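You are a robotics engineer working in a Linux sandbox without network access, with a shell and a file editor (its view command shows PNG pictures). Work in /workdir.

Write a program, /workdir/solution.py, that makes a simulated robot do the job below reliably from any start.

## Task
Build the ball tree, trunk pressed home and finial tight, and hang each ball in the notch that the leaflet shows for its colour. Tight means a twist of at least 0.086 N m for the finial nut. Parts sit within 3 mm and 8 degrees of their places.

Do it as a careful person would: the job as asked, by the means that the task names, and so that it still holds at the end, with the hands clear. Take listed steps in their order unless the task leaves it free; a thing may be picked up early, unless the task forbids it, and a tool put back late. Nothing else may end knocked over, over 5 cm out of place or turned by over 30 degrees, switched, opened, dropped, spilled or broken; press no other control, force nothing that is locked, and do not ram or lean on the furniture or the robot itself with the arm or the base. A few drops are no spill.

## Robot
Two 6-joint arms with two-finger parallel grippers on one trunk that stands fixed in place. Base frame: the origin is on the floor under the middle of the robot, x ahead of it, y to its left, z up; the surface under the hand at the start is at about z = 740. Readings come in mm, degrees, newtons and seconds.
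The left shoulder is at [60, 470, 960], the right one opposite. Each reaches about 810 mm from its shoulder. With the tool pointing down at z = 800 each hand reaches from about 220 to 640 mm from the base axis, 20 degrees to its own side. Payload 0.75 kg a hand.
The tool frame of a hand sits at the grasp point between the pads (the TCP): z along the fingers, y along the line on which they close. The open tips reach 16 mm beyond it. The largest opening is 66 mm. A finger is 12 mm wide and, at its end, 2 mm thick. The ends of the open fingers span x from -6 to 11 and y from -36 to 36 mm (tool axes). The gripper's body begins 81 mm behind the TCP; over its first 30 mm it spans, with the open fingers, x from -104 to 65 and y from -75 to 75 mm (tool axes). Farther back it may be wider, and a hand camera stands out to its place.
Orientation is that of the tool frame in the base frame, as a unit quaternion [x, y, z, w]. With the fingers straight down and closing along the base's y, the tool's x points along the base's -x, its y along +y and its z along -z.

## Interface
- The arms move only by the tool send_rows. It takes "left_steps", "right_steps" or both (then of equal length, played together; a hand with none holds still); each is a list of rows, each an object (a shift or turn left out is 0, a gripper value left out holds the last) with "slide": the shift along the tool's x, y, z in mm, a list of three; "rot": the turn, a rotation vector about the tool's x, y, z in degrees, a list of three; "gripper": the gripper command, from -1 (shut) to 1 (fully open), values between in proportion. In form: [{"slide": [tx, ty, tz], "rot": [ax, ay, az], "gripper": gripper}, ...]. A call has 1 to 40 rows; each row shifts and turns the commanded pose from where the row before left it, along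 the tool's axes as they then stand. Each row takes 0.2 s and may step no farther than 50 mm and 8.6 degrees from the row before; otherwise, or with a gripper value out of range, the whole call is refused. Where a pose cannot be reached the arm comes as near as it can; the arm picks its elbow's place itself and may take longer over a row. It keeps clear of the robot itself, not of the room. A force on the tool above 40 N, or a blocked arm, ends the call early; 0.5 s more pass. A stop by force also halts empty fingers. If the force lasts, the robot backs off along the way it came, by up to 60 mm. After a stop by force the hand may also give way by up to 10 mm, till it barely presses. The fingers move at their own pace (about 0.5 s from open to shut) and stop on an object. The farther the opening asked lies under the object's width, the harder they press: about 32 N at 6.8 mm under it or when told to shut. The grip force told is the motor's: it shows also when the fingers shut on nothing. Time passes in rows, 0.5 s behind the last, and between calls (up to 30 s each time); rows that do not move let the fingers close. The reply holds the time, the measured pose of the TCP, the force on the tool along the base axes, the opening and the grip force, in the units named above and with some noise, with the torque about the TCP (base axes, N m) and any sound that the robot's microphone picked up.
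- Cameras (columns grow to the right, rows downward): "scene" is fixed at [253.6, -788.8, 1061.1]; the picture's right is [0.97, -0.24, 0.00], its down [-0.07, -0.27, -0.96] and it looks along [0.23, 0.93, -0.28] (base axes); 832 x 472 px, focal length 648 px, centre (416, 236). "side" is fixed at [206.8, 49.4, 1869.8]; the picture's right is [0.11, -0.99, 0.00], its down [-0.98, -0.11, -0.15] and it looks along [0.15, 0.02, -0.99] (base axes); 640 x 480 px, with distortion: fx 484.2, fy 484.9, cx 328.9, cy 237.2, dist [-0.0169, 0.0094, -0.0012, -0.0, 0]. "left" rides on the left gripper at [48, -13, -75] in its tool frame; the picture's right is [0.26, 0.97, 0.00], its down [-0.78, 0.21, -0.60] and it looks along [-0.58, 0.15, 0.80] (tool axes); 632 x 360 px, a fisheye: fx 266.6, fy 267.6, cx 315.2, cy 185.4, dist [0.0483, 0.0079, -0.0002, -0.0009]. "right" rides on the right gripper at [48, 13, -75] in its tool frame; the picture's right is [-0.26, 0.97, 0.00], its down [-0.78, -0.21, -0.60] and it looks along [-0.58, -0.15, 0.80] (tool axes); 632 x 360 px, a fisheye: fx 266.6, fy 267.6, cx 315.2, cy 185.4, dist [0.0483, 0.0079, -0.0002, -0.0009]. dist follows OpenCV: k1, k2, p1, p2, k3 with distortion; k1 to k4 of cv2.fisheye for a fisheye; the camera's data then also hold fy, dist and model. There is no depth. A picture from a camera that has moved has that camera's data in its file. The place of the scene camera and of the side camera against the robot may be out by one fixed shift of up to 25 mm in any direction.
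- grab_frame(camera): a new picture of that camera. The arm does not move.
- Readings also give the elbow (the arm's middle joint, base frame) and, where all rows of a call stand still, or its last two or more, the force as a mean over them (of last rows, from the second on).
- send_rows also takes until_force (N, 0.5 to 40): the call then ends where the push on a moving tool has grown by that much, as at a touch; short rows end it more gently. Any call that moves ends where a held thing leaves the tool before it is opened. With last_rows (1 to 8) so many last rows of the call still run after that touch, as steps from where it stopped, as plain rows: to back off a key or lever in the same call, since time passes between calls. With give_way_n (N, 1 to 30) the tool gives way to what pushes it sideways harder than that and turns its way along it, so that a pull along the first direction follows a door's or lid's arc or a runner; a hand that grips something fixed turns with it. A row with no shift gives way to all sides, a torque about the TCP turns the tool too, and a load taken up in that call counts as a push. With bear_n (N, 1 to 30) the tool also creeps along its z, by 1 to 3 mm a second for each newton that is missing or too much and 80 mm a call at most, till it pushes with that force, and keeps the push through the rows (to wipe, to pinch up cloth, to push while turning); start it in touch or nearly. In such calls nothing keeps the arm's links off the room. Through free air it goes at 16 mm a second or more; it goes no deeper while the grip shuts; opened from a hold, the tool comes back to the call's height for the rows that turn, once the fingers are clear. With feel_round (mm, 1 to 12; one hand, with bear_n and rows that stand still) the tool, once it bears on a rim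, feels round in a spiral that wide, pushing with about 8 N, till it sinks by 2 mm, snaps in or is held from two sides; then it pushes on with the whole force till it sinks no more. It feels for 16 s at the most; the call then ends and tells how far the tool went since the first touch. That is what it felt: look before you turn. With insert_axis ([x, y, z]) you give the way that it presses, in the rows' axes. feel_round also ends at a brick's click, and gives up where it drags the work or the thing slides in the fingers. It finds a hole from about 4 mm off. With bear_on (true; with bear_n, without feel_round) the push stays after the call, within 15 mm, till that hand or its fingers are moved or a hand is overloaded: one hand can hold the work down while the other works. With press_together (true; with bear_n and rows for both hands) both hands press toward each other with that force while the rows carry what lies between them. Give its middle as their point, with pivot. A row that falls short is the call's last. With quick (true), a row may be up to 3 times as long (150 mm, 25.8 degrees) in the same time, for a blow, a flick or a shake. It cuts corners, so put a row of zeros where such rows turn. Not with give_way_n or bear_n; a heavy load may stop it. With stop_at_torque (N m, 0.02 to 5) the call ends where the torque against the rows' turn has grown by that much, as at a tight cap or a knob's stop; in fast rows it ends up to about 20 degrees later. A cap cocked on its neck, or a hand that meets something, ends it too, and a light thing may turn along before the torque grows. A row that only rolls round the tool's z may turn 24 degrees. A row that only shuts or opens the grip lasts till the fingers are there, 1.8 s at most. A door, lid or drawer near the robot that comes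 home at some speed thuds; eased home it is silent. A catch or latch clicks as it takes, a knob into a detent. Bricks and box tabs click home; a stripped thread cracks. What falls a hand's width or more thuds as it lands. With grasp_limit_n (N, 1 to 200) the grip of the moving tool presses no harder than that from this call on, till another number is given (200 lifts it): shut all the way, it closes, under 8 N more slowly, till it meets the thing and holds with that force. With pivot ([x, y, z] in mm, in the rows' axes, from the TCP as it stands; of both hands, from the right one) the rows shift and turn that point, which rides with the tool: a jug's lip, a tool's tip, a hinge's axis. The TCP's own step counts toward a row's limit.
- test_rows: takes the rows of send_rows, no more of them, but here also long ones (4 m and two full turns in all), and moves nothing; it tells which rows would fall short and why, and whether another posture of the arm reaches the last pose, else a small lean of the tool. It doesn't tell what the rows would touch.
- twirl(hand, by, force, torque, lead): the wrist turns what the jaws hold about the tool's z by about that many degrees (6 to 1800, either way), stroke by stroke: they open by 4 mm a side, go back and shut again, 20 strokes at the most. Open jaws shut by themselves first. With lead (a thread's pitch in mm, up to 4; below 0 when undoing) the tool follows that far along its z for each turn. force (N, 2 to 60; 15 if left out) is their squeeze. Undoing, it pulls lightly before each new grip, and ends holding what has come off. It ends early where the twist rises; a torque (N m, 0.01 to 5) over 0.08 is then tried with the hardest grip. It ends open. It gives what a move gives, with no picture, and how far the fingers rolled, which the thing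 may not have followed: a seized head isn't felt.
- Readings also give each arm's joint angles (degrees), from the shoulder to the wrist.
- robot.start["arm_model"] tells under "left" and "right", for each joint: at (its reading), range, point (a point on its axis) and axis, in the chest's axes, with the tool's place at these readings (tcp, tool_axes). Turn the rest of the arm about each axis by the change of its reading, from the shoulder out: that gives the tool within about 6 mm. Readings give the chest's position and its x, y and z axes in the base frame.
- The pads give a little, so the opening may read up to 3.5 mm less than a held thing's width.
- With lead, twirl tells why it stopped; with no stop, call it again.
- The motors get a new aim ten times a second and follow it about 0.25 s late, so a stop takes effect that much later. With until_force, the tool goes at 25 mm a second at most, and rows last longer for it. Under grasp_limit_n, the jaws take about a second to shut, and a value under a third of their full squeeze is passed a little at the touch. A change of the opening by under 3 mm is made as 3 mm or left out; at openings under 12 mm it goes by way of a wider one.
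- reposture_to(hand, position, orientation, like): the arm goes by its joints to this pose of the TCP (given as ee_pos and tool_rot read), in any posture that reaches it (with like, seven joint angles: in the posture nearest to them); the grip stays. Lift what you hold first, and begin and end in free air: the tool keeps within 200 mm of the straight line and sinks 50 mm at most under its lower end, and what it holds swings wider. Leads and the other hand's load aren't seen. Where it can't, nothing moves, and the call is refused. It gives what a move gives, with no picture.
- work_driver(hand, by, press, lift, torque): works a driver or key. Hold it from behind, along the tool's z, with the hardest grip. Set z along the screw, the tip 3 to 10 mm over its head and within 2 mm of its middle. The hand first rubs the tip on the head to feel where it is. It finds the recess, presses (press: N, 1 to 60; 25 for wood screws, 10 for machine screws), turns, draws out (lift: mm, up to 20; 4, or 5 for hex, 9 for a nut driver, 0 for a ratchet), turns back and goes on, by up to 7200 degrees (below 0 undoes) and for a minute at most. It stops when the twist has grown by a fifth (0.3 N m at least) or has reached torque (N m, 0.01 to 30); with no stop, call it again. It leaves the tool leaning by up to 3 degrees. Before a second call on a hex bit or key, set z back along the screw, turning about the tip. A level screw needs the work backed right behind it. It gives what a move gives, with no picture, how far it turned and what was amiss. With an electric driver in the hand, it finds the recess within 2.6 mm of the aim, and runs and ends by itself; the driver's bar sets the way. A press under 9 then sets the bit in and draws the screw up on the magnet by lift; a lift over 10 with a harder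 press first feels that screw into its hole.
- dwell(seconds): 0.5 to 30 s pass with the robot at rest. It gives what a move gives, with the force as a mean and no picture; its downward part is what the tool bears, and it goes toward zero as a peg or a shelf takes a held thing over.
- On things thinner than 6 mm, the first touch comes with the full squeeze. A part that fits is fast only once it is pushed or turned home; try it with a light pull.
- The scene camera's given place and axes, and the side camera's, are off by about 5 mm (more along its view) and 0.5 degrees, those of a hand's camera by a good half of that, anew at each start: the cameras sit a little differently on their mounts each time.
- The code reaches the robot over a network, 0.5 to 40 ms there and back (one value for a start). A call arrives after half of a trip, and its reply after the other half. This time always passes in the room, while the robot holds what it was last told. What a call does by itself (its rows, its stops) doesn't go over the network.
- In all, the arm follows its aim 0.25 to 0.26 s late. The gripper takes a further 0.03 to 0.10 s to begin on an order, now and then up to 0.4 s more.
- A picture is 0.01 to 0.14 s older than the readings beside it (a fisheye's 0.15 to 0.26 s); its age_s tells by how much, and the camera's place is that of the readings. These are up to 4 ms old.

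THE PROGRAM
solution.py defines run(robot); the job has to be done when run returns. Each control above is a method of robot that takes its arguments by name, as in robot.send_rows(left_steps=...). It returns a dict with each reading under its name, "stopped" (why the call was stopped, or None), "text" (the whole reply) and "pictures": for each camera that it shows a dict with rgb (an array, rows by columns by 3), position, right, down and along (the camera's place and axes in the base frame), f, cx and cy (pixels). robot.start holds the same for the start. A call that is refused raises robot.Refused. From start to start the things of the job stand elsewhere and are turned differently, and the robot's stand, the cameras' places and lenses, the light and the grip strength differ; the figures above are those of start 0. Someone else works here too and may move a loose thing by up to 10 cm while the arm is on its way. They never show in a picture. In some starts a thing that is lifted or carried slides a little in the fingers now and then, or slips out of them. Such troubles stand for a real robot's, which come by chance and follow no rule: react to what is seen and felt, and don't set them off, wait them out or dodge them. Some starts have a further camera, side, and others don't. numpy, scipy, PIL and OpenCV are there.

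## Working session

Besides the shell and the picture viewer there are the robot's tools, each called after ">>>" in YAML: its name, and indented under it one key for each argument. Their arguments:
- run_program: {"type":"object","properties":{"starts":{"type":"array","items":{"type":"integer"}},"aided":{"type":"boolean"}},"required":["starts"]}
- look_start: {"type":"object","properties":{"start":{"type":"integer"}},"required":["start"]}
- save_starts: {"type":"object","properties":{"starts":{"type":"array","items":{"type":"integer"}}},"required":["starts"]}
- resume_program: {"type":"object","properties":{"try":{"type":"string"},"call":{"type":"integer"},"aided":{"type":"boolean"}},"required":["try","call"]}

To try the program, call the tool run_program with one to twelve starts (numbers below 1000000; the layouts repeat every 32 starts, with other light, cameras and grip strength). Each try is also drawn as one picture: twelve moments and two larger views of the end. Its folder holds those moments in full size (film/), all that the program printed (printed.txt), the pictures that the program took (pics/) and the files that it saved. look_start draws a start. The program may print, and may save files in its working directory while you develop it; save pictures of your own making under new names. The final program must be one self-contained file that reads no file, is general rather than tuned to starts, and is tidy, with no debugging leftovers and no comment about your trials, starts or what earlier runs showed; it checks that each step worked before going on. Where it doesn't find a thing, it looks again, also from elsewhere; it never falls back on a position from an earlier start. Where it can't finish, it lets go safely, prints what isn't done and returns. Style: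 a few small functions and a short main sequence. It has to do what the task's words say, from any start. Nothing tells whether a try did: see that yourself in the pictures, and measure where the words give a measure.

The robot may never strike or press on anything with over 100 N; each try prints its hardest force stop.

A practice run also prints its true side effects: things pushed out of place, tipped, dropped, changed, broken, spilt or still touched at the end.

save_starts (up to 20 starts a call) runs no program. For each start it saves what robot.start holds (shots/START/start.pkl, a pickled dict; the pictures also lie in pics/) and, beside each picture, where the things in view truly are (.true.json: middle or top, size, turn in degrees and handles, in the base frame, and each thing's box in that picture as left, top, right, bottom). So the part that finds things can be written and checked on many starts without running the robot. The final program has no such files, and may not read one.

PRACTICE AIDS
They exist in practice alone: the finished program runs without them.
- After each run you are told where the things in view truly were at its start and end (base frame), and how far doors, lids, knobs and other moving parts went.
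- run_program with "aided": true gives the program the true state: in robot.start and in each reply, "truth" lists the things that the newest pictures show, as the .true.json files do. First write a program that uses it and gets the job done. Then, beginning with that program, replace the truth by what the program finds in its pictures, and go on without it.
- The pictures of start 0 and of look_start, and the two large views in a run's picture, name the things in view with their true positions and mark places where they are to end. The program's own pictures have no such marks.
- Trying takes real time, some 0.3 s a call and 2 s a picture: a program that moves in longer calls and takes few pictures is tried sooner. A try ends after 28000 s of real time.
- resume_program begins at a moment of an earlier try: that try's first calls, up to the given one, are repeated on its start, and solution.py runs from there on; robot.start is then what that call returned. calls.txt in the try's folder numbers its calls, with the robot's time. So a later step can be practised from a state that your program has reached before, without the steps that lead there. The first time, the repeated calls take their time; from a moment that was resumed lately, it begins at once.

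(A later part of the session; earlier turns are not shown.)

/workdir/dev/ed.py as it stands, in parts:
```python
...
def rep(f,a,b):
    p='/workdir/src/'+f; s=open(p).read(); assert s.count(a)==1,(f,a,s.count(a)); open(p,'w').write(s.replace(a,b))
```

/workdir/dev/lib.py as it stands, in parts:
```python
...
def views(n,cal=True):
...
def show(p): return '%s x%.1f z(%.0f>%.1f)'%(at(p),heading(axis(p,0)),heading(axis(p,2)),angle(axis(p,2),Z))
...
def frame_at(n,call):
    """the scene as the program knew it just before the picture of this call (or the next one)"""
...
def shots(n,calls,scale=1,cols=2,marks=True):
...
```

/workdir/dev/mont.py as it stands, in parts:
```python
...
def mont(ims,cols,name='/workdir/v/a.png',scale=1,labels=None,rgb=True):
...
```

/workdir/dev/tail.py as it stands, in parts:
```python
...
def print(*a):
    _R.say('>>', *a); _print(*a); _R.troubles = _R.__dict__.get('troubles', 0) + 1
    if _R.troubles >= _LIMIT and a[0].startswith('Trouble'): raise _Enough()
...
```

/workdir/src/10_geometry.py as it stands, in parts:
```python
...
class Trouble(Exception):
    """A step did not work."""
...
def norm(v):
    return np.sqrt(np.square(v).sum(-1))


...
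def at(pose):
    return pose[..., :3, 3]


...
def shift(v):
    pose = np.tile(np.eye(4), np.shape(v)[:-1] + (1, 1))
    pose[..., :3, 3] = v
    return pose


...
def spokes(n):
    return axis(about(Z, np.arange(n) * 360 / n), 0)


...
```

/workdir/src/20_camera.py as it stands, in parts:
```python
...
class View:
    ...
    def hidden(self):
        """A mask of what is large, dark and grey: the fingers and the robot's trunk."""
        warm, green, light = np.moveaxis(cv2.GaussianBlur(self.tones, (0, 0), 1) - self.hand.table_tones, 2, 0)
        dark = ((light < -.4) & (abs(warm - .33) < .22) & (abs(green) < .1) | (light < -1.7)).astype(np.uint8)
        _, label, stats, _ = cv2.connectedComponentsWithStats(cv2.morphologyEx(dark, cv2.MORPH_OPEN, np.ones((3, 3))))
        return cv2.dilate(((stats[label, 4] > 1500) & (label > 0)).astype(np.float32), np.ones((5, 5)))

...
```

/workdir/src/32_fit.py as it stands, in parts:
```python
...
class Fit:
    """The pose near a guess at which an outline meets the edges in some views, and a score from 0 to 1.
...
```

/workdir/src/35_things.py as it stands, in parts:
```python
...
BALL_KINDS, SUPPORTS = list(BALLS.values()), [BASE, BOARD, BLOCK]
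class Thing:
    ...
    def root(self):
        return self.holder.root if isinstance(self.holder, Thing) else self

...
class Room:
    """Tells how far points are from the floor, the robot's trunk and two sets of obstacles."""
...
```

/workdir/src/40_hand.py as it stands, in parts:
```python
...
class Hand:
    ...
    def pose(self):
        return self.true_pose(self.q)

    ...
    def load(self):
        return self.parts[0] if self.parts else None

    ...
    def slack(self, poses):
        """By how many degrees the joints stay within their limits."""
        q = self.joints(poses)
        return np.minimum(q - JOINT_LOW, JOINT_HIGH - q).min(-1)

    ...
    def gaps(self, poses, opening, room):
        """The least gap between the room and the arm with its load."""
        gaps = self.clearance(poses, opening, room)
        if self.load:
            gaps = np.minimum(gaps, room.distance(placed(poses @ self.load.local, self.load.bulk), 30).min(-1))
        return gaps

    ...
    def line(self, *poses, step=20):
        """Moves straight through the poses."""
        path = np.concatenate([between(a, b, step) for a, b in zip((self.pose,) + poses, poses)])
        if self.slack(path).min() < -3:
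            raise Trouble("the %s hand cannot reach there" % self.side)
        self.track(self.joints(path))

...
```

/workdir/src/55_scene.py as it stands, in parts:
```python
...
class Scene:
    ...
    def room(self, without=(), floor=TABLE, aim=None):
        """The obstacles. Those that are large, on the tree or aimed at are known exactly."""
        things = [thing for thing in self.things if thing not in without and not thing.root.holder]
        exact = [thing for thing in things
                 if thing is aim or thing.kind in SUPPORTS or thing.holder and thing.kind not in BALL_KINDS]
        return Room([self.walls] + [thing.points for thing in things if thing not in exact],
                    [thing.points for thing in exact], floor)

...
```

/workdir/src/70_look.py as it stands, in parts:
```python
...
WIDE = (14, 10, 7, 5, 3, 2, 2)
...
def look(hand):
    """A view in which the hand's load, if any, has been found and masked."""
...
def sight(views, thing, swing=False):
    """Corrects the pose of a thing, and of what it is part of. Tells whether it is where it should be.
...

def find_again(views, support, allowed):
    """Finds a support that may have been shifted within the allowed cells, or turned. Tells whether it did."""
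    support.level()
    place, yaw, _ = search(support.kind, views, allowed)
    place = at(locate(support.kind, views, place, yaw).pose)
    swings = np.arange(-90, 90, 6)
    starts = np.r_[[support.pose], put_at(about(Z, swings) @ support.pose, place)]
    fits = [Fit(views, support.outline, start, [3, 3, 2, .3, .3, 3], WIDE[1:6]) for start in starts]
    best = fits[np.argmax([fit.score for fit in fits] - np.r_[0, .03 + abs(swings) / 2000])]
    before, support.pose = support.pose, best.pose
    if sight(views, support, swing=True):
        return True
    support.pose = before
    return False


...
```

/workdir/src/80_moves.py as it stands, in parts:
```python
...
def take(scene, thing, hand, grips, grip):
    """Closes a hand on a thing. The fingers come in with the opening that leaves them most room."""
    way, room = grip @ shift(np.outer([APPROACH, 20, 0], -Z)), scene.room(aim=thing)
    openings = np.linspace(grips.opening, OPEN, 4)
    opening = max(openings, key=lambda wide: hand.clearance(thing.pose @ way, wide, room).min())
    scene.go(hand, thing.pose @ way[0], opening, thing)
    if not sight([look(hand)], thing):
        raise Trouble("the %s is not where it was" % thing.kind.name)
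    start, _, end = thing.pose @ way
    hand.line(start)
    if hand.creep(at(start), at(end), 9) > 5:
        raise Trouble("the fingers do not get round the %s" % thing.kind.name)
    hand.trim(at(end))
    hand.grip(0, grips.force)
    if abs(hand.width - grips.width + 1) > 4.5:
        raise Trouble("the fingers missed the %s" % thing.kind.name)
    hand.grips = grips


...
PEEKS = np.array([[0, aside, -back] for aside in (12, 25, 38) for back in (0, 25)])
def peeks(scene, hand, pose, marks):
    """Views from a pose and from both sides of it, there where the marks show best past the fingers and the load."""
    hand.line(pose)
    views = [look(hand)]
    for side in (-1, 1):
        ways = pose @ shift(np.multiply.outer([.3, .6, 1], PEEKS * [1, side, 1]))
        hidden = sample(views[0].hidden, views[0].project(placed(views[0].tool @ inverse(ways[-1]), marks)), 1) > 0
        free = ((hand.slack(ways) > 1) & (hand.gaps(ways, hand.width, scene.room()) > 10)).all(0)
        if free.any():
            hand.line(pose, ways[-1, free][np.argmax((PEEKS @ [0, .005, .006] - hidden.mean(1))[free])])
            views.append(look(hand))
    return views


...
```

```bash
cd /workdir; sed -n 20,200p dev/lib.py | cut -c1-220; cat src/32_fit.py src/20_camera.py
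```

```text
def loadlog(n):
    out=[]
    with open(rundir(n)+'/log.pk','rb') as f:
        while True:
            try: n,k,r=pickle.load(f)
            except EOFError: return out
            for p in r.get('pictures',{}).values(): p['rgb']=cv2.imdecode(p['rgb'],1)
            out.append((n,k,r))
class Stub: pass
def views(n,cal=True):
    L=loadlog(n); rb=Stub(); rb.start=L[0][2]; H={h:Hand(rb,h) for h in SHOULDER}; out=[]; tag=''; last=L[0][2]; i=0
    for name,k,r in L[1:]:
        if name=='note':
            if 'cal' in k and cal: H[k['h']].errors=k['cal']
            tag=k.get('tag',tag); continue
        i+=1
        if name=='grab_frame':
            c=k['camera']; pic=r['pictures'][c]; v=View(pic,H[c])
            v.pic=pic; v.tag=tag; v.truth=r.get('truth'); v.last=last; v.n=i; v.cam=c; out.append(v)
        elif 'time' in r: last=r
    for v in out: v.place()
    return out
def overlay(v,items,scale=2,crop=None):
    im=cv2.resize(v.rgb.clip(0,255).astype(np.uint8),None,fx=scale,fy=scale,interpolation=cv2.INTER_CUBIC); U=[]
    for shape,pose in items:
        uv=v.project(placed(pose,shape(placed(inverse(pose),v.eye))[:,:3])); U.append(uv)
        for u in uv: cv2.circle(im,tuple(np.round(((u+.5)*scale-.5)*8).astype(int).clip(-99999,99999).tolist()),5,(255,0,255),-1,cv2.LINE_AA,3)
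    if crop:
        U=np.concatenate(U); lo=np.clip(U.min(0)-crop,0,[600,330]); hi=np.maximum(U.max(0)+crop,lo+20); a=(lo*scale).astype(int); b=(hi*scale).astype(int); im=im[a[1]:b[1],a[0]:b[0]]
    return im
def rect(v,o,a,b,ra,rb,s=8,grid=5):
    A=np.arange(ra[0]*s,ra[1]*s)/s; B=np.arange(rb[1]*s,rb[0]*s,-1)/s
    P=np.array(o,float)+A[None,:,None]*np.array(a)+B[:,None,None]*np.array(b)
    im=cv2.remap(v.pic['rgb'],v.project(P).astype(np.float32),None,cv2.INTER_CUBIC)
    for x in range(int(np.ceil(ra[0]/grid))*grid,ra[1],grid):
        for y in range(int(np.ceil(rb[0]/grid))*grid,rb[1],grid): cv2.circle(im,(int((x-ra[0])*s),int((rb[1]-y)*s)),2 if x%(4*grid)==0 and y%(4*grid)==0 else 1,(255,0,255) if x and y else (0,255,0),-1)
    return im
def brief(T,*names):
    return '; '.join('%s %s y%d t%d'%(t['name'],np.int_(t['centre']),t['yaw'],t['tilt']) for t in T or [] if any(n in t['name'] for n in names))
def show(p): return '%s x%.1f z(%.0f>%.1f)'%(at(p),heading(axis(p,0)),heading(axis(p,2)),angle(axis(p,2),Z))
TRUTH0=json.load(open('/workdir/truth0.json'))
def true_things(T):
    """things at their true poses (lying balls: the sphere only roughly)"""
    out=[]
    for t in T:
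        n=t['name']; c=np.array(t['centre']); R=about(Z,t['yaw'])
        if n=='tree base': out.append(Thing(BASE,shift(c+Z*14)@R))
        if n=='ball board': out.append(Thing(BOARD,shift(c+Z*10)@R@about(Z,90)))
        if n=='tree trunk':
            out.append(Thing(TRUNK,shift(c-Z*90)@R))
            if c[2]<857: out.append(Thing(BLOCK,shift(c-Z*90)@R))
        if n=='notched arm': out.append(Thing(ARM,shift(c)@R))
        if n=='green bead': out.append(Thing(BEAD,shift(c)@R))
        if n=='finial nut': out.append(Thing(NUT,shift(c)@R@about(Y,t['tilt'])@shift(-Z*3.5)))
        if n.endswith(' ball'):
            R=R@(about(X,t['tilt']) if 80<t['tilt']<104 else about(Y,t['tilt'])); out.append(Thing(BALLS[n.split()[0]],shift(c)@R@shift(Z*27)))
    return out
class Replay:
    """answers the first n calls from a log, then hands over to the robot"""
    def __init__(s,log,n,robot=None):
        s.L=[l for l in loadlog(log) if l[0]!='note']; s.start=s.L[0][2]; s.n=n; s.i=0; s.robot=robot; s.Refused=robot.Refused if robot else KeyError; s.warned=False
    def __getattr__(s,name):
        def call(**k):
            if s.i>=s.n:
                if s.robot is None: raise SystemExit('log ends')
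                return getattr(s.robot,name)(**k)
            s.i+=1; n,k0,r=s.L[s.i]
            if n!=name: raise SystemExit('call %d differs: %s, was %s'%(s.i,name,n))
            if repr(k)!=repr(k0) and not s.warned: s.warned=True; print('call %d has other arguments'%s.i)
            return r
        return call
LOGS=[(23,0),(23,13)]+[(24,s) for s in (1,2,5,9,14,15,17,23,25,28)]
def calviews(n):
    V=views(n); C=pickle.load(open('/workdir/dev/cal.pk','rb'))
    for v in V: v.hand.errors=C[n[1],v.cam].copy(); v.place()
    return V,true_things(TRUTH0[str(n[1])])
def logged_survey(n):
    V,T=calviews(n); S=[v for v in V if v.tag in('survey','cal')]
    for h in SHOULDER:
        vs=[v for v in S if v.cam==h]; learn_table_tones(vs[0].hand,vs)
    return V,S,T
KINDS={k.name:k for k in [BASE,BOARD,BLOCK,TRUNK,ARM,BEAD,NUT]+BALL_KINDS}
_LOGS={}
def rawlog(n):
    if n not in _LOGS:
        out=[]
        with open(rundir(n)+'/log.pk','rb') as f:
            while True:
                try: out.append(pickle.load(f))
                except (EOFError,pickle.UnpicklingError): break
        _LOGS[n]=out
    return _LOGS[n]
def frame_at(n,call):
    """the scene as the program knew it just before the picture of this call (or the next one)"""
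    L=rawlog(n); rb=Stub(); rb.start=L[0][2]; sc=Scene.__new__(Scene); sc.hands=[Hand(rb,h) for h in SHOULDER]; sc.stale=False; i=0; last=L[0][2]
    for name,k,r in L[1:]:
        if name=='note':
            if 'top' in k: sc.top,sc.walls=k['top'],k['walls']
            if 'state' in k: st=k['state']
            i=k.get('offset',i)
            continue
        i+=1
        if name!='grab_frame': last=r if 'left_ee_pos' in r else last; continue
        if i>=call: break
    H={h.side:h for h in sc.hands}
    for h,d in zip(sc.hands,st['hands']): h.errors=d['errors']; h.table_tones=d['tones']; h.grips=globals().get(d['grips'][0]) if d['grips'] else None; h.read(last)
    sc.things=T=[Thing(KINDS[k_],loc) for k_,_,loc,_ in st['things']]
    for t,(_,ho,_,rest) in zip(T,st['things']):
        t.rest=rest
        if ho is not None: t.holder=H[ho] if isinstance(ho,str) else T[ho]; t.holder.parts.append(t)
    sc.base,sc.board,sc.block,sc.trunk=[[t for t in T if t.kind is k_][0] for k_ in (BASE,BOARD,BLOCK,TRUNK)]
    c=k['camera']; pic=dict(r['pictures'][c]); pic['rgb']=cv2.imdecode(pic['rgb'],1); v=View(pic,H[c]); v.pic=pic; v.truth=r.get('truth'); v.n=i
    return sc,v
def shots(n,calls,scale=1,cols=2,marks=True):
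    ims=[];lab=[]
    for c in calls:
        sc,v=frame_at(n if not isinstance(c,tuple) else (n,c[0]),c if not isinstance(c,tuple) else c[1]); lab.append(str(c))
        im=cv2.resize(v.pic['rgb'],None,fx=scale,fy=scale,interpolation=cv2.INTER_CUBIC)
        for t in sc.things if marks else []:
            for u in v.project(placed(t.pose,t.kind.shape(placed(inverse(t.pose),v.eye))[:,:3])): cv2.circle(im,tuple(np.round((u+.5)*scale-.5).astype(int).clip(-9999,9999).tolist()),0,(255,0,255),-1)
        ims.append(im)
    mont(ims,cols,labels=lab)


# ---------------------------------------------------------------- fitting outlines to pictures

def find_edges(view, rows, reach):
    """Seeks an edge across each outline point: normals, pixels found, their weights, and what is in sight."""
    points, kind = rows[:, :3], rows[:, 9:]
    uv = view.project(points)
    side = np.cross(rows[:, 3:6], points - view.eye)
    side = unit(side * np.sign((side * rows[:, 6:9]).sum(1))[:, None])
    tangent = unit(view.project(points + .2 * rows[:, 3:6]) - uv)
    normal = tangent[:, ::-1] * [1, -1]
    normal *= np.sign(((view.project(points + .2 * side) - uv) * normal).sum(1))[:, None]
    steps = np.arange(-reach - 1.5, reach + 1.6, .5)
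    line = uv[:, None] + normal[:, None] * steps[:, None]
    profile = sum(sample(view.channels, line + tangent[:, None] * k) for k in (-1, 0, 1)) / 3
    fall = np.moveaxis(profile[:, :-4] - profile[:, 4:], 2, 0)
    light, red, green = fall[:3] / (profile[..., 0].mean(1)[:, None] + 15)
    size = np.sqrt(light ** 2 + red ** 2 + 2 * green ** 2)
    edge = np.select([kind == WOOD, kind == HOLE, kind == BRASS],
                     [np.maximum(red, 0) + .15 * size, light, np.maximum(.7 * red + green, .4 * fall[3])], size).clip(0)
    steps, hidden = steps[2:-2], sample(view.hidden, line[:, 2:-2], 2) > np.where(kind == BY_FINGER, 1.1, .1)
    peak = np.pad((edge[:, 1:-1] >= edge[:, :-2]) & (edge[:, 1:-1] > edge[:, 2:]), ((0, 0), (1, 1)))
    merit = (peak & ~hidden) * (np.minimum(edge, .35) + .1 * edge) * (1 - .5 * (steps / (reach + .5)) ** 2)
    i, k = merit.argmax(1).clip(1, len(steps) - 2), np.arange(len(uv))
    a, b, c = edge[k, i - 1], edge[k, i], edge[k, i + 1]
    offset = steps[i] + .5 * np.clip(.5 * (a - c) / (a - 2 * b + c - 1e-9), -.5, .5)
    seen = ~hidden[:, len(steps) // 2]
    return normal, uv + normal * offset[:, None], np.clip((b - .04) / .16, 0, 1) * (merit[k, i] > 0) * seen, seen


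class Fit:
    """The pose near a guess at which an outline meets the edges in some views, and a score from 0 to 1.

    The spread tells how far the guess may be out: mm along, then degrees about the axes of the pivot.
    """

    def __init__(self, views, shape, guess, spread, reaches=(8, 5, 3, 2, 2), pivot=None):
        prior, change = np.diag(1 / np.array(spread, float) ** 2), np.zeros(6)
        self.pose, self.pivot = guess, shift(at(guess)) if pivot is None else pivot
        for reach in reaches:
            slope, error, weight, seen = map(np.concatenate, zip(*[self.measure(v, shape, reach) for v in views]))
            step = np.zeros(6)
            for scale in (reach / 2, reach / 3, reach / 4, reach / 4):
                trust = weight / (1 + ((error - slope @ step) / scale) ** 2) ** 2 / max(.5, scale) ** 2
                step = np.linalg.solve(slope.T @ (slope * trust[:, None]) + prior,
                                       slope.T @ (trust * error) - prior @ change)
            change += step
            self.pose = self.pivot @ shift(change[:3]) @ turn(change[3:]) @ inverse(self.pivot) @ guess
        self.good = weight * (abs(error - slope @ step) < 1 + .3 * (len(views) > 1))
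        self.seen = seen.mean()
        self.score = self.good.sum() / max(seen.sum(), .25 * len(seen))
        self.match = self.good.sum() / max(seen.sum(), min(.25 * len(seen), 20))

    def measure(self, view, shape, reach):
        own = shape(placed(inverse(self.pose), view.eye))
        rows = moved(own, self.pose)
        normal, found, weight, seen = find_edges(view, rows, reach)
        self.rows, self.edges = own, (own[:, :3], normal, found)
        uv = view.project(rows[:, :3])
        slope = np.stack([((view.project(rows[:, :3] + .1 * axis(self.pivot, k)) - uv) * normal).sum(1) / .1
                          for k in range(3)], 1)
        slope = np.c_[slope, np.radians(np.cross(placed(inverse(self.pivot), rows[:, :3]), slope))]
        return slope, ((found - uv) * normal).sum(1), weight, seen


# ---------------------------------------------------------------- pictures

CHANNELS = np.array([[1 / 3, 1 / 3, 1 / 3], [1, 0, -1], [-.5, 1, -.5]], np.float32)


def sample(image, uv, outside=0):
    flat = uv.reshape(-1, 2).astype(np.float32)
    padded = np.concatenate([flat, np.zeros((256 - len(flat) % 256, 2), np.float32)]).reshape(-1, 256, 2)
    found = cv2.remap(image, padded, None, cv2.INTER_LINEAR, borderMode=cv2.BORDER_CONSTANT, borderValue=outside)
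    return found.reshape(padded.size // 2, -1)[:len(flat)].reshape(uv.shape[:-1] + image.shape[2:])


class View:
    """A picture from a hand's fisheye camera, with the joint readings at which it was taken."""

    def __init__(self, picture, hand):
        self.focal = np.array([picture["f"], picture["fy"]])
        self.centre = np.array([picture["cx"], picture["cy"]])
        self.bend = np.r_[np.array(picture["dist"])[::-1], 1]
        self.hand, self.q, self.rgb = hand, hand.q, picture["rgb"]
        self.place()

    def smoothed(self):
        return cv2.GaussianBlur(self.rgb.astype(np.float32), (0, 0), .6)

    @cached_property
    def channels(self):
        """The light, redness, greenness and likeness to brass of each pixel."""
        return np.dstack([self.smoothed() @ CHANNELS.T, self.colour("brass", .8)])

    @property
    def tones(self):
        """The log warmth, green and light of each pixel."""
        return np.log(self.smoothed() + 5) @ CHANNELS[[1, 2, 0]].T

    @cached_property
    def hidden(self):
        """A mask of what is large, dark and grey: the fingers and the robot's trunk."""
        warm, green, light = np.moveaxis(cv2.GaussianBlur(self.tones, (0, 0), 1) - self.hand.table_tones, 2, 0)
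        dark = ((light < -.4) & (abs(warm - .33) < .22) & (abs(green) < .1) | (light < -1.7)).astype(np.uint8)
        _, label, stats, _ = cv2.connectedComponentsWithStats(cv2.morphologyEx(dark, cv2.MORPH_OPEN, np.ones((3, 3))))
        return cv2.dilate(((stats[label, 4] > 1500) & (label > 0)).astype(np.float32), np.ones((5, 5)))

    @cached_property
    def masks(self):
        """A mask for each colour. Tones count from the table's, to undo any cast."""
        warm, green, light = np.moveaxis(self.tones - self.hand.table_tones, 2, 0)
        least_warmth = np.where(light > .4, .33, .47)
        masks = {"table": (abs(warm) < .17) & (abs(green) < .045),
                 "wood": (abs(warm - .93) < .24) & (abs(green - .05) < .07) & (light > -.7),
                 "green": (green > .13 + .15 * warm ** 2) & (light < .15),
                 "brass": np.clip((green - .035) / .1, 0, 1) * (warm > .55),
                 "red": (green < -.08) & (warm > .6),
                 "blue": (warm < -.2) | (warm < .4) & (green < -.055),
                 "yellow": (warm > 1.25) & (green > .24),
                 "cream": (warm > least_warmth) & (warm < .77) & (abs(green - .06) < .06) & (light > -.15)}
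        return {name: (255 * mask).astype(np.uint8) for name, mask in masks.items()}

    def colour(self, name, blur=.1):
        return cv2.GaussianBlur(self.masks[name] / np.float32(255), (0, 0), blur)

    def place(self):
        self.tool = self.hand.true_pose(self.q)
        self.camera = self.tool @ self.hand.true_lens()
        self.eye = at(self.camera)

    def project(self, points):
        local = (points - self.eye) @ self.camera[:3, :3]
        r = norm(local[..., :2]) + 1e-9
        t = np.minimum(np.arctan2(r, local[..., 2]), 1.6)
        return local[..., :2] * (t * np.polyval(self.bend, t * t) / r)[..., None] * self.focal + self.centre
```

```bash
cd /workdir; cat dev/mont.py | head -20; cat > /tmp/a.py <<'EOF'
import sys; sys.path.insert(0,'/workdir/dev')
from lib import *
shots(43,[(67,1588),(67,1592),(67,1604),(67,1616),(71,1832),(81,1396)],scale=1.3,cols=2)
EOF
python3 /tmp/a.py; ls -t v | head -2
```

```text
import cv2,numpy as np,pickle,glob
def load(n): return pickle.load(open(glob.glob('/workdir/runs/%03d_*/log.pkl'%n)[0],'rb'))
def mont(ims,cols,name='/workdir/v/a.png',scale=1,labels=None,rgb=True):
    out=[]
    for i,im in enumerate(ims):
        im=np.ascontiguousarray(im[...,::-1] if rgb else im)
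        if scale!=1: im=cv2.resize(im,None,fx=scale,fy=scale,interpolation=cv2.INTER_AREA if scale<1 else cv2.INTER_CUBIC)
        else: im=im.copy()
        cv2.putText(im,str(labels[i] if labels else i),(3,14),0,.5,(0,255,255),1)
        out.append(im)
    H=max(o.shape[0] for o in out); W=max(o.shape[1] for o in out)
    out=[cv2.copyMakeBorder(o,0,H-o.shape[0],0,W-o.shape[1],0) for o in out]
    while len(out)%cols: out.append(np.zeros_like(out[0]))
    cv2.imwrite(name,np.vstack([np.hstack(out[i:i+cols]) for i in range(0,len(out),cols)]))
a.png
b.png
```

View /workdir/v/a.png

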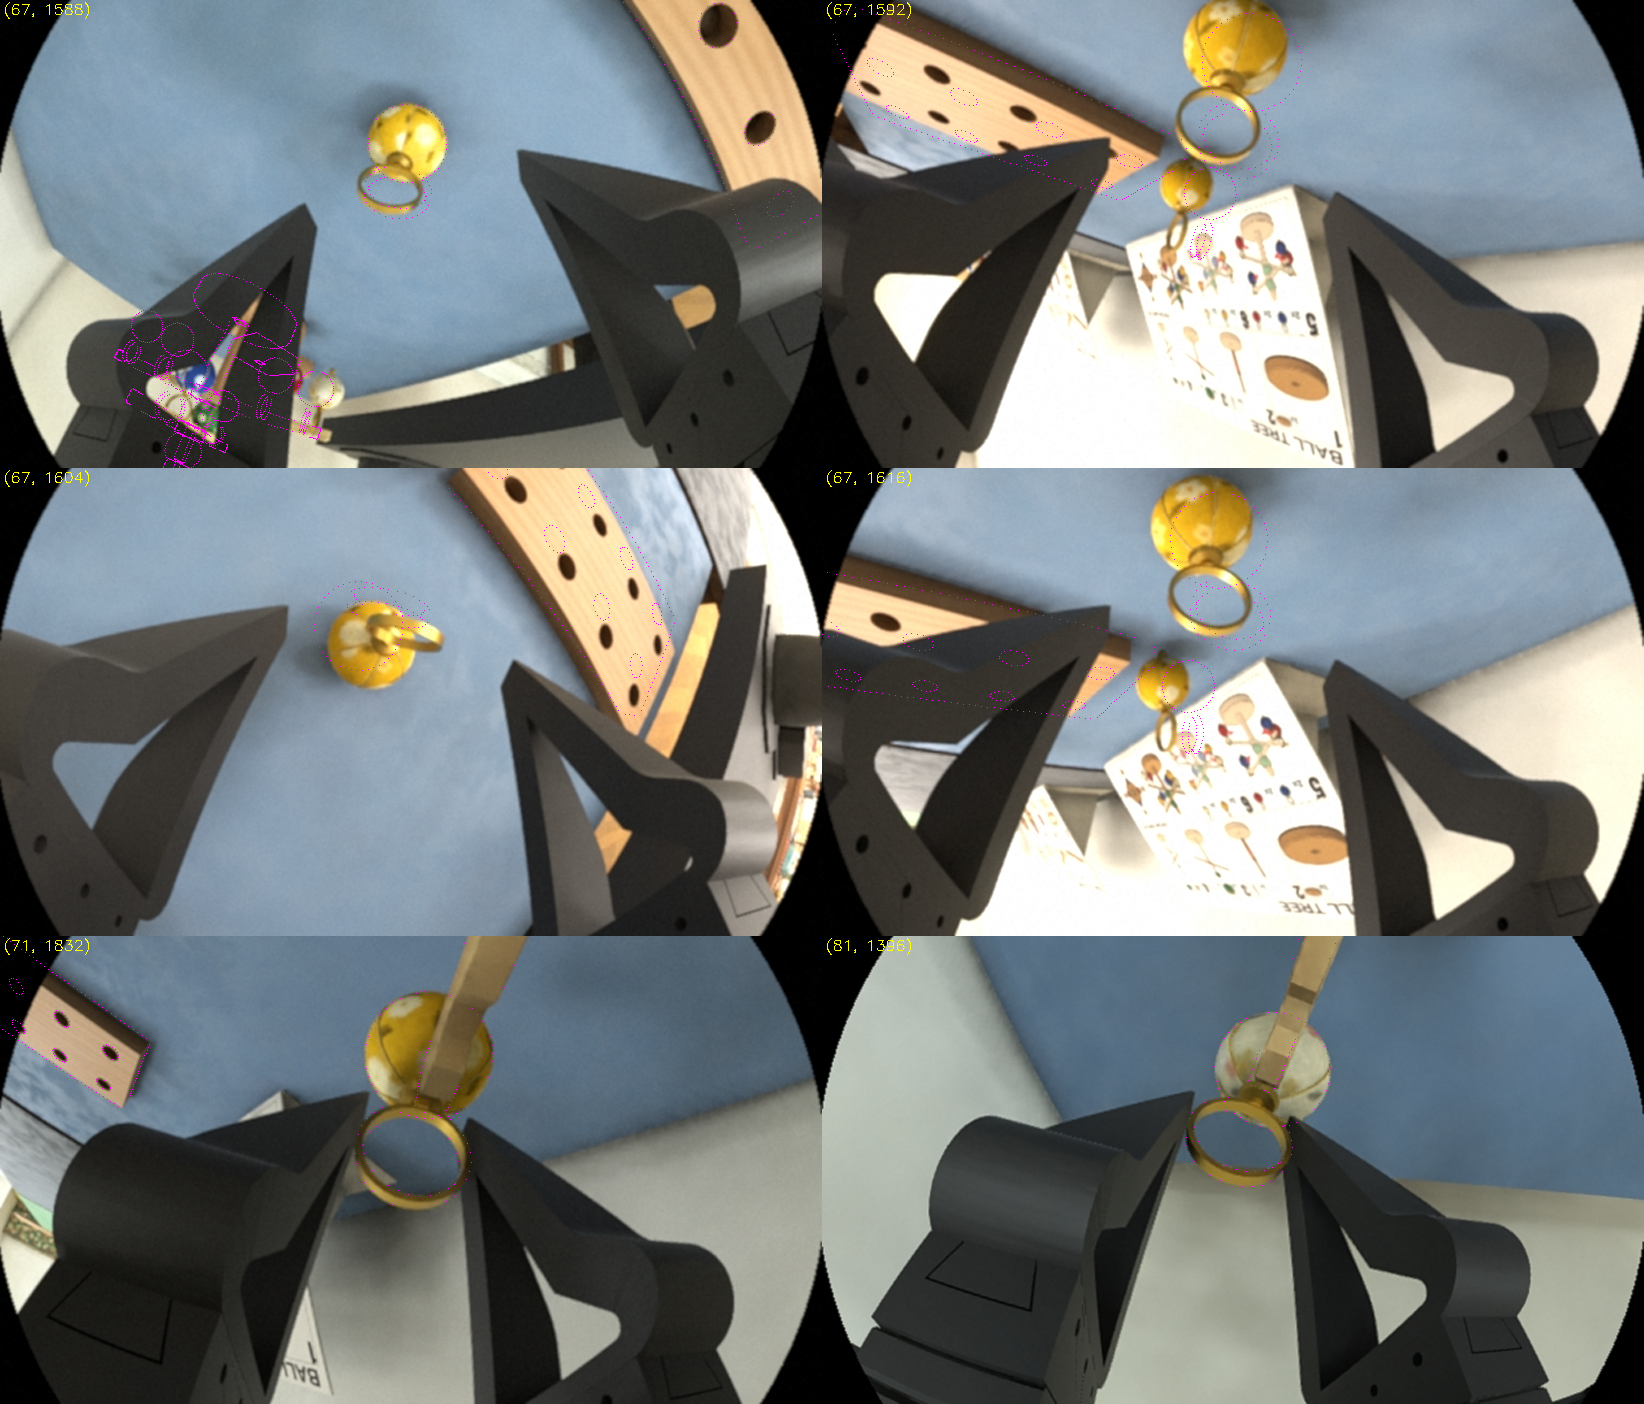

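```bash
cd /workdir; cat > /tmp/a.py <<'EOF'
import sys; sys.path.insert(0,'/workdir/dev')
from lib import *
for s,c in ((71,1832),(81,1396)):
    sc,v=frame_at((43,s),c); h=sc.hands[0]; pose=h.pose
    print(s,at(pose),h.slack(pose[None]),h.gaps(pose[None],h.width,sc.room()),h.gaps(pose[None],h.width,Room([sc.walls])))
    for side in (-1,1):
        ways = pose @ shift(np.multiply.outer([.3, .6, 1], PEEKS * [1, side, 1]))
        print(h.slack(ways).min(0),h.gaps(ways,h.width,sc.room()).min(0))
EOF
python3 /tmp/a.py; cat src/40_hand.py
```

```text
71 [622.8 199.6 920.3] [20.4] [14.5] [25.]
[21.5 21.8 22.6 22.9 23.7 24. ] [7.9 2.6 5.2 4.5 5.4 7.8]
[16.5 17.5 11.4 12.6  5.   6.5] [6.3 2.2 5.3 7.9 5.2 7.5]
81 [584.  649.  873.5] [38.6] [7.7] [7.7]
[37.4 39.3 36.  38.9 34.6 37.9] [9.5 1.9 9.1 4.1 8.6 9.3]
[39.  40.  38.8 40.4 37.3 39.8] [ 2.3  4.5 -3.1 -0.8 -9.2 -6.2]


# ---------------------------------------------------------------- moving a hand

LENS_AXES = np.array([[-.2551, .9669, -.0004], [-.7754, -.2048, -.5973], [-.5776, -.1521, .802]]).T
OPEN = 66.0
# Spheres (x, y, z, radius) that stand for a finger, counted from its inner face, and for the gripper's body.
FINGER = np.array([(x, r + z * (z < 0) / -9, z, r) for z, r, xs in (
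    (15, 1.5, (0, 7.5)), (9, 2.5, (-1, 7.5)), (1, 4, (-2, 3, 8)), (-9, 6.5, (-3, 8)), (-21, 9, (-6, 9)),
    (-34, 11, (-10, 2, 15)), (-47, 11, (-14, 2, 20)), (-60, 12, (-8, 12))) for x in xs])
BODY = np.array([(x, y, -83, 17) for x in (-11, 11) for y in range(-63, 64, 18)]
                + [(32, 11, -78, 15), (50, 11, -76, 21), (-12, -8, -112, 32), (-12, 8, -112, 32), (-55, 0, -118, 27)]
                + [(x, y, -112, 25) for x in (-85, -108) for y in (-11, 11)] + [(0, 0, -155, 44), (0, 0, -200, 44)])
FOREARM_SPHERES = np.array([(0, 0, z, 45) for z in range(0, 300, 45)])
HEIGHTS = [0, 860, 900, 950, 1000, 1050, 1100, 1160, 1230]
Way = collections.namedtuple("Way", "worst total path height asides")


class Hand:
    """An arm with its gripper and camera. Poses are true ones: the errors of the readings are taken out."""

    def __init__(self, robot, side):
        self.robot, self.side = robot, side
        self.mirror = np.array([1, -1 if side == "left" else 1, 1])
        self.lens = shift(self.mirror * [48.65, 12.47, -74.24]) @ frame(
            self.mirror * LENS_AXES[:, 2], self.mirror * LENS_AXES[:, 0] * self.mirror[1])
        self.errors = np.zeros(15)
        self.parts, self.grips, self.marks = [], None, []
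        self.parked, self.snapped, self.table_tones = False, False, None
        self.read(robot.start)
        self.goal, self.origin, self.shunned, self.twists = self.pose, self.pose, [], itertools.cycle((0, 20, -20))
        self.sent, self.bias = forward(self.q - softness(self.q)[0]), np.eye(4)

    @property
    def command(self):
        """The commanded pose: the sum of all rows sent, corrected by what the readings have shown."""
        return self.bias @ self.sent

    @property
    def shoulder(self):
        return SHOULDER[self.side] + self.errors[6:9]

    @property
    def pose(self):
        return self.true_pose(self.q)

    @property
    def load(self):
        return self.parts[0] if self.parts else None

    def true_pose(self, q):
        return shift(self.shoulder) @ forward(q + self.errors[:6])

    def true_lens(self):
        return put_at(turn(self.errors[12:]) @ self.lens, at(self.lens) + self.errors[9:12])

    def joints(self, poses):
        return backward(shift(-self.shoulder) @ poses) - self.errors[:6]

    def slack(self, poses):
        """By how many degrees the joints stay within their limits."""
        q = self.joints(poses)
        return np.minimum(q - JOINT_LOW, JOINT_HIGH - q).min(-1)

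    def bearing(self, point):
        return heading(point - self.shoulder)

    def range(self, point):
        return norm((point - self.shoulder) * FLAT)

    def dislike(self, poses):
        """A cost for poses like those at which the present step has met trouble."""
        return sum(60 * np.exp(-np.square((poses - bad) / [.75, .75, .75, 90]).sum((-2, -1))) for bad in self.shunned)

    def clearance(self, poses, opening, room, spare=0, limit=25):
        """The least gap between the room and the arm. All but the fingers count as thicker by spare."""
        finger = FINGER + [0, opening / 2, 0, 0]
        elbow = shift(self.shoulder) @ elbow_pose(self.joints(poses) + self.errors[:6])
        parts = ((poses, np.r_[finger, finger * [1, -1, 1, 1]], 0), (poses, BODY * np.r_[self.mirror, 1], spare),
                 (elbow, FOREARM_SPHERES, spare))
        return np.min([(room.distance(placed(pose, spheres[:, :3]), spheres[:, 3].max() + more + limit + room.DOUBT)
                        - spheres[:, 3] - more).min(-1) for pose, spheres, more in parts], 0).clip(None, limit)

    def gaps(self, poses, opening, room):
        """The least gap between the room and the arm with its load."""
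        gaps = self.clearance(poses, opening, room)
        if self.load:
            gaps = np.minimum(gaps, room.distance(placed(poses @ self.load.local, self.load.bulk), 30).min(-1))
        return gaps

    def read(self, reply):
        self.reading = shift(reply[self.side + "_ee_pos"] - SHOULDER[self.side])
        self.reading[:3, :3] = Rotation.from_quat(reply[self.side + "_tool_rot"]).as_matrix()
        self.q = backward(self.reading)
        self.width = reply[self.side + "_grip_width"]
        self.force = np.array(reply[self.side + "_contact_force"])
        self.twist = reply[self.side + "_torque"] @ axis(self.reading, 2)
        self.snapped |= "snap" in (reply.get("heard") or "")

    def play(self, rows, **options):
        try:
            reply = self.robot.send_rows(**{self.side + "_steps": rows}, **options)
        except self.robot.Refused as refusal:
            raise Trouble("a move was refused: %s" % refusal)
        self.read(reply)
        if reply["stopped"]:
            self.sent, self.bias = self.reading, np.eye(4)
            raise Trouble("the %s hand was stopped" % self.side)
        if "out of reach" in reply["text"]:
            self.sent, self.bias = forward(self.q - softness(self.q)[0]), np.eye(4)
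            raise Trouble("the %s hand fell short" % self.side)
        for row in rows:
            self.sent = self.sent @ shift(row["slide"]) @ turn(row["rot"])

    def send(self, commands, opening=None, learn=True, **options):
        """Sends commanded poses as rows. The bias takes up half of what the arm then misses them by."""
        poses, expected = [self.command], self.q
        for command in commands:
            poses += list(between(poses[-1], command, 48, 8.3))
            expected = comes_to_rest(expected, command)
        steps = inverse(poses[:-1]) @ poses[1:]
        rows = [{"slide": at(step).tolist(), "rot": turn_vector(step).tolist()} for step in steps]
        if opening is not None:
            rows[0]["gripper"] = float(np.clip(2 * opening / OPEN - 1, -1, 1))
        for i in range(0, len(rows), 40):
            self.play(rows[i:i + 40], **options)
        if learn:
            aim = backward(self.command)
            self.bias = forward(aim + .5 * np.clip(self.q - expected, -1.5, 1.5)) @ inverse(forward(aim)) @ self.bias

    def track(self, path, opening=None):
        """Follows joint readings, each commanded ahead by the friction that will hold it back."""
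        q, way, commands = self.q, np.zeros(6), []
        for i, goal in enumerate(path):
            ahead = path[min(i + 2, len(path) - 1)] - q
            way = np.where(abs(ahead) > .12, np.sign(ahead), way)
            sag, friction = softness(goal)
            commands.append(forward(goal - sag + way * friction))
            q = goal
        self.send(commands + commands[-1:], opening)

    def line(self, *poses, step=20):
        """Moves straight through the poses."""
        path = np.concatenate([between(a, b, step) for a, b in zip((self.pose,) + poses, poses)])
        if self.slack(path).min() < -3:
            raise Trouble("the %s hand cannot reach there" % self.side)
        self.track(self.joints(path))

    def nudge(self, goal, point=0 * Z):
        """Moves a point of the tool toward a goal near by, by a shift alone, which is finer than a turn."""
        command = self.command
        for _ in range(30):
            miss = goal - placed(self.true_pose(comes_to_rest(self.q, command)), point)
            if norm(miss) > .05:
                command = shift(.6 * miss) @ command
        self.send(between(self.command, command, 4))

    def trim(self, goal, point=0 * Z, strict=0 * Z):
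        """Brings a point of the tool within a millimetre of a goal, and closer still along the strict direction."""
        for _ in range(7 if strict.any() else 4):
            miss = placed(self.pose, point) - goal
            if norm(miss) > 1 or abs(miss @ strict) > .2:
                self.nudge(goal, point)

    def ease(self, bias):
        """Stops pressing on what the tool has touched since it had this bias."""
        self.bias = bias
        self.nudge(at(self.pose))

    def creep(self, start, goal, pace, point=0 * Z):
        """Steps a point of the tool along a line, to its end or until it is stuck. Returns the length that is left."""
        back, bias = unit(start - goal), self.bias
        left = [(placed(self.pose, point) - goal) @ back]
        while left[-1] > .7:
            if len(left) > 4 and left[-5] - left[-1] < 1.5 or len(left) > 1 and self.force @ back > 24:
                self.ease(bias)
                break
            self.nudge(goal + back * max(left[-1] - pace, 0), point)
            left.append((placed(self.pose, point) - goal) @ back)
        return left[-1]

    def raised(self, q, height):
        """Joint readings like these that have the TCP at least about this high."""
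        pose = self.true_pose(q)
        wrist = placed(pose, -Z * WRIST) - self.shoulder + Z * max(height - at(pose)[2], 0)
        reach = min(norm(wrist * FLAT), np.sqrt(max(590 ** 2 - wrist[2] ** 2, 1)))
        arm = self.joints(shift(self.shoulder + unit(wrist * FLAT) * reach + Z * (wrist[2] + WRIST)))[:3]
        pitch = q[4] + (q[1:3] - arm[1:]).sum() * np.cos(np.radians(q[3]))
        return np.clip(np.r_[arm, q[3], pitch, q[5]], JOINT_LOW, JOINT_HIGH)

    def judge(self, end, height, asides, opening, room):
        """A path that swerves by the asides next to its ends, and by how much it comes too close to the room."""
        up, down = ([q, aside] + [self.raised(aside, level) for level in (height - 200, height - 100, height)]
                    for q, aside in zip((self.q, end), np.clip([self.q, end] + asides, JOINT_LOW, JOINT_HIGH)))
        stops = np.array(up + down[::-1])
        path = np.concatenate([np.linspace(a, b, int(max(abs(b - a) / [4, 3, 4, 7, 7, 7])) + 2)
                               for a, b in zip(stops, stops[1:]) if abs(b - a).max() > .5] + [stops[-1:]])
        poses = self.true_pose(np.insert(path, range(1, len(path)), (path[1:] + path[:-1]) / 2, 0))
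        gaps = self.gaps(poses, opening, room)
        wanted = np.minimum(*[gaps[i] - 2 + .1 * norm(at(poses) - at(poses[i])) for i in (0, -1)]).clip(None, 22)
        return Way((wanted - gaps).max(), (wanted - gaps).clip(0).sum(), path, height, asides)

    def travel(self, goal, room, opening=None):
        """Goes to a pose by the lowest way that is free. If none is, its ends and its height are varied at random."""
        end, wide, random = self.joints(goal), max(opening or 0, self.width), np.random.default_rng(0)
        self.goal, self.parked, ways = goal, False, []
        for height in HEIGHTS:
            ways.append(self.judge(end, height, np.zeros((2, 6)), wide, room))
            if ways[-1].worst < 0:
                break
        for k in range(240):
            best = min(ways, key=lambda way: way.worst + .1 * way.total)
            if best.worst < k / 30:
                break
            asides = np.where([[k % 3 == 0], [k % 3 == 1]], random.normal(0, [5, 5, 7, 9, 9, 9], (2, 6)), best.asides)
            ways.append(self.judge(end, random.choice(HEIGHTS) if k % 3 == 2 else best.height, asides, wide, room))
        if best.worst > 14:
            raise Trouble("the %s hand finds no free way" % self.side)
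        self.track(best.path, opening)

    def grip(self, opening, force=200):
        self.send([self.command] * 3, opening, learn=False, grasp_limit_n=force)

    def release(self, opening):
        """Opens the fingers, only a little at first, so that a load settles between them."""
        if self.load:
            self.grip(self.width + 5)
            self.load.give_to(None)
        self.grip(opening)

    def look(self):
        self.read(self.robot.dwell(seconds=.5))
        return View(self.robot.grab_frame(camera=self.side)["pictures"][self.side], self)

    def facing(self, target, turns, distance):
        """The poses with these orientations from which the camera sees the target between the fingers."""
        sight = unit([-.36, -self.mirror[1] * .12, .92])
        return shift(target) @ turns @ shift(-at(self.lens) - np.multiply.outer(distance, sight))

    def park(self, room):
        bearing = 15 if self.side == "left" else -10
        place = self.shoulder * FLAT + placed(about(Z, bearing), [260, 0, 1090])
        self.travel(put_at(downward(bearing), place), room)
        self.parked = True

    def viewpoint(self, target, room, others=()):
        """A free pose near by that shows the target from the side, and not as the other views do."""
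        turns = downward(self.bearing(target) + np.arange(0, 360, 20), (0, 15, 30, 45), (0, 60, -60))
        poses = np.concatenate([self.facing(target, turns, distance) for distance in (175, 215, 270)])
        poses = poses[self.slack(poses) > 3]
        sights = placed(poses, at(self.lens)) - target
        cost = (abs(self.joints(poses) - self.q) @ [.3, .3, .3, .1, .1, .1] + .4 * norm(sights)
                + abs(angle(sights, Z) - 38) + self.dislike(poses))
        for view in others:
            cost += 2 * np.maximum(45 - angle(sights, view.eye - target), 0)
        lines = target + np.multiply.outer(np.arange(60, 160, 10), unit(sights))
        free = (self.clearance(poses, OPEN, room) > 22) & (room.distance(lines).min(0) > 2)
        if not free.any():
            raise Trouble("the %s hand gets no view of it" % self.side)
        return poses[free][cost[free].argmin()]
```

```bash
cd /workdir; cat > /tmp/e.py <<'EOF'
import sys; sys.path.insert(0,'/workdir/dev')
from ed import *
rep('80_moves.py','''        free = ((hand.slack(ways) > 1) & (hand.gaps(ways, hand.width, scene.room()) > 10)).all(0)
        if free.any():
            hand.line(pose, ways[-1, free][np.argmax((PEEKS @ [0, .005, .006] - hidden.mean(1))[free])])
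            views.append(look(hand))
''','''        gaps = np.where(hand.slack(ways) > 1, hand.gaps(ways, hand.width, scene.room()), 0).min(0)
        merits = PEEKS @ [0, .005, .006] - hidden.mean(1) - .4 * np.maximum(10 - gaps, 0)
        if gaps.max() > 6:
            hand.line(pose, ways[-1, np.where(gaps > 6, merits, -np.inf).argmax()])
            views.append(look(hand))
''')
rep('80_moves.py','''    if not sight([look(hand)], thing):
        raise Trouble("the %s is not where it was" % thing.kind.name)
    start, _, end''','''    views = [look(hand)]
    if not (sight(views, thing) or sight_nearby(views, thing)):
        raise Trouble("the %s is not where it was" % thing.kind.name)
    start, _, end''')
rep('70_look.py','''def find_again(views, support, allowed):''','''def sight_nearby(views, thing):
    """Seeks a loose thing a little way off, since the two hands do not quite agree. Tells whether it is there."""
    if thing.root.kind in SUPPORTS:
        return False
    starts = shift(np.r_[spokes(6) * 7, spokes(12) * 14]) @ thing.pose
    best = max((Fit(views, thing.outline, start, [3, 3, 1.5, 2, 2, 5], WIDE) for start in starts),
               key=lambda fit: fit.score)
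    if best.score > thing.mark + .05:
        thing.pose = best.pose
        return True


def find_again(views, support, allowed):''')
EOF
python3 /tmp/e.py; cat > /tmp/a.py <<'EOF'
import sys; sys.path.insert(0,'/workdir/dev')
from lib import *
for c in (1592,1604,1616,1628,1640):
    sc,v=frame_at((43,67),c); t=min([t for t in sc.things if t.kind.name=='yellow ball'],key=lambda t:norm(t.middle-[455,-68,770]))
    p=t.pose; t0=time.time(); r=sight_nearby([v],t); print(c,r,at(t.pose)-at(p),show(t.pose),Fit([v],t.outline,t.pose,[.5]*6,(3,2)).score,time.time()-t0)
EOF
python3 /tmp/a.py
```

```text
1592 True [-10.5   0.6  -0.4] [445.2 -68.  807.7] x119.1 z(-67>0.8) 0.7878468563682155 0.37052106857299805
1604 True [-10.7   1.7  -2. ] [445.  -66.9 806.5] x118.5 z(19>1.1) 0.6156542908911612 0.29491186141967773
1616 True [-10.7   1.   -1.2] [445.  -67.9 807.5] x118.7 z(-70>0.8) 0.7365312015309053 0.347245454788208
1628 True [-9.6  2.3 -0.7] [445.9 -66.5 807.8] x117.7 z(23>2.0) 0.5211589663636451 0.3354148864746094
1640 True [-10.9   0.6  -1.3] [445.  -68.2 807.1] x120.3 z(-82>0.9) 0.7821291007247626 0.34303736686706543
```

```bash
cd /workdir; ls shots | tr '\n' ' '; ls shots/5 shots/5/pics; python3 -c "
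import json;d=json.load(open('shots/5/pics/000_scene.true.json'));print(json.dumps(d)[:900])"; ls v | head -50; cat src/10_geometry.py | head -60
```

```text
0 1 10 11 12 13 14 15 16 17 18 19 2 20 21 22 23 24 25 26 27 28 29 3 30 31 4 5 6 7 8 9 shots/5:
pics
start.pkl

shots/5/pics:
000_left.json
000_left.png
000_left.true.json
000_right.json
000_right.png
000_right.true.json
000_scene.json
000_scene.png
000_scene.true.json
000_side.json
000_side.png
000_side.true.json
{"time_s": 0.0, "things": [{"name": "tree base", "centre": [452.0, 287.0, 754.0], "size": [140.0, 140.0, 28.0], "yaw": 103.0, "tilt": 0, "foot_top_z": [740.0, 768.0], "box": [376, 241, 440, 275]}, {"name": "notched arm", "centre": [631.0, 495.0, 747.0], "size": [280.0, 26.0, 14.0], "yaw": -87.0, "tilt": 0, "foot_top_z": [740.0, 754.0], "box": [449, 208, 477, 239]}, {"name": "green bead", "centre": [373.0, 551.0, 756.0], "size": [41.0, 41.0, 32.0], "yaw": 66.0, "tilt": 0, "foot_top_z": [740.0, 772.0], "box": [353, 213, 369, 228]}, {"name": "red ball", "centre": [287.0, 361.0, 782.0], "size": [42.0, 42.0, 84.0], "yaw": -50.0, "tilt": 0, "foot_top_z": [740.0, 824.0], "box": [321, 221, 340, 256]}, {"name": "red ball", "centre": [613.0, 286.0, 782.0], "size": [42.0, 42.0, 84.0], "yaw": -139.0, "tilt": 0, "foot_top_z": [740.0, 824.0], "box": [469, 223, 488, 259]}, {"name": "cream ball", "centr
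a.png
b.png
s0.png
s1.png
"""Builds the ball tree and hangs its balls.

The hand cameras survey the table, which also calibrates the arms. Each part is then found closely, taken, seen in the
fingers, aimed by sight and put in its place, and is checked there. A step that fails is repeated in another way.

Lengths are in mm and angles in degrees. A pose is a 4 x 4 matrix; most functions also take arrays of poses.
"""
import collections
import contextlib
import copy
import itertools
from functools import cached_property, partial

import cv2
import numpy as np
from scipy.optimize import least_squares
from scipy.spatial import cKDTree
from scipy.spatial.transform import Rotation

X, Y, Z = np.eye(3)
FLAT = X + Y
TABLE = 740.0
inverse = np.linalg.inv


class Trouble(Exception):
    """A step did not work."""


# ---------------------------------------------------------------- geometry

def norm(v):
    return np.sqrt(np.square(v).sum(-1))


def unit(v):
    return np.asarray(v, float) / (norm(v)[..., None] + 1e-12)


def heading(v):
    return np.degrees(np.arctan2(v[..., 1], v[..., 0]))


def angle(a, b):
    return np.degrees(np.arccos(np.clip((unit(a) * unit(b)).sum(-1), -1, 1)))


def at(pose):
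    return pose[..., :3, 3]


def axis(pose, k):
    return pose[..., :3, k]


def shift(v):
    pose = np.tile(np.eye(4), np.shape(v)[:-1] + (1, 1))
    pose[..., :3, 3] = v
    return pose
```

```bash
cd /workdir; python3 - <<'EOF'
import sys; sys.path.insert(0,'/workdir/dev')
from mont import mont
import cv2
mont([cv2.imread('shots/%d/pics/000_%s.png'%(s,c)) for s in (3,12) for c in ('scene','right')],2,rgb=False)
EOF
```

```text
(no output)
```

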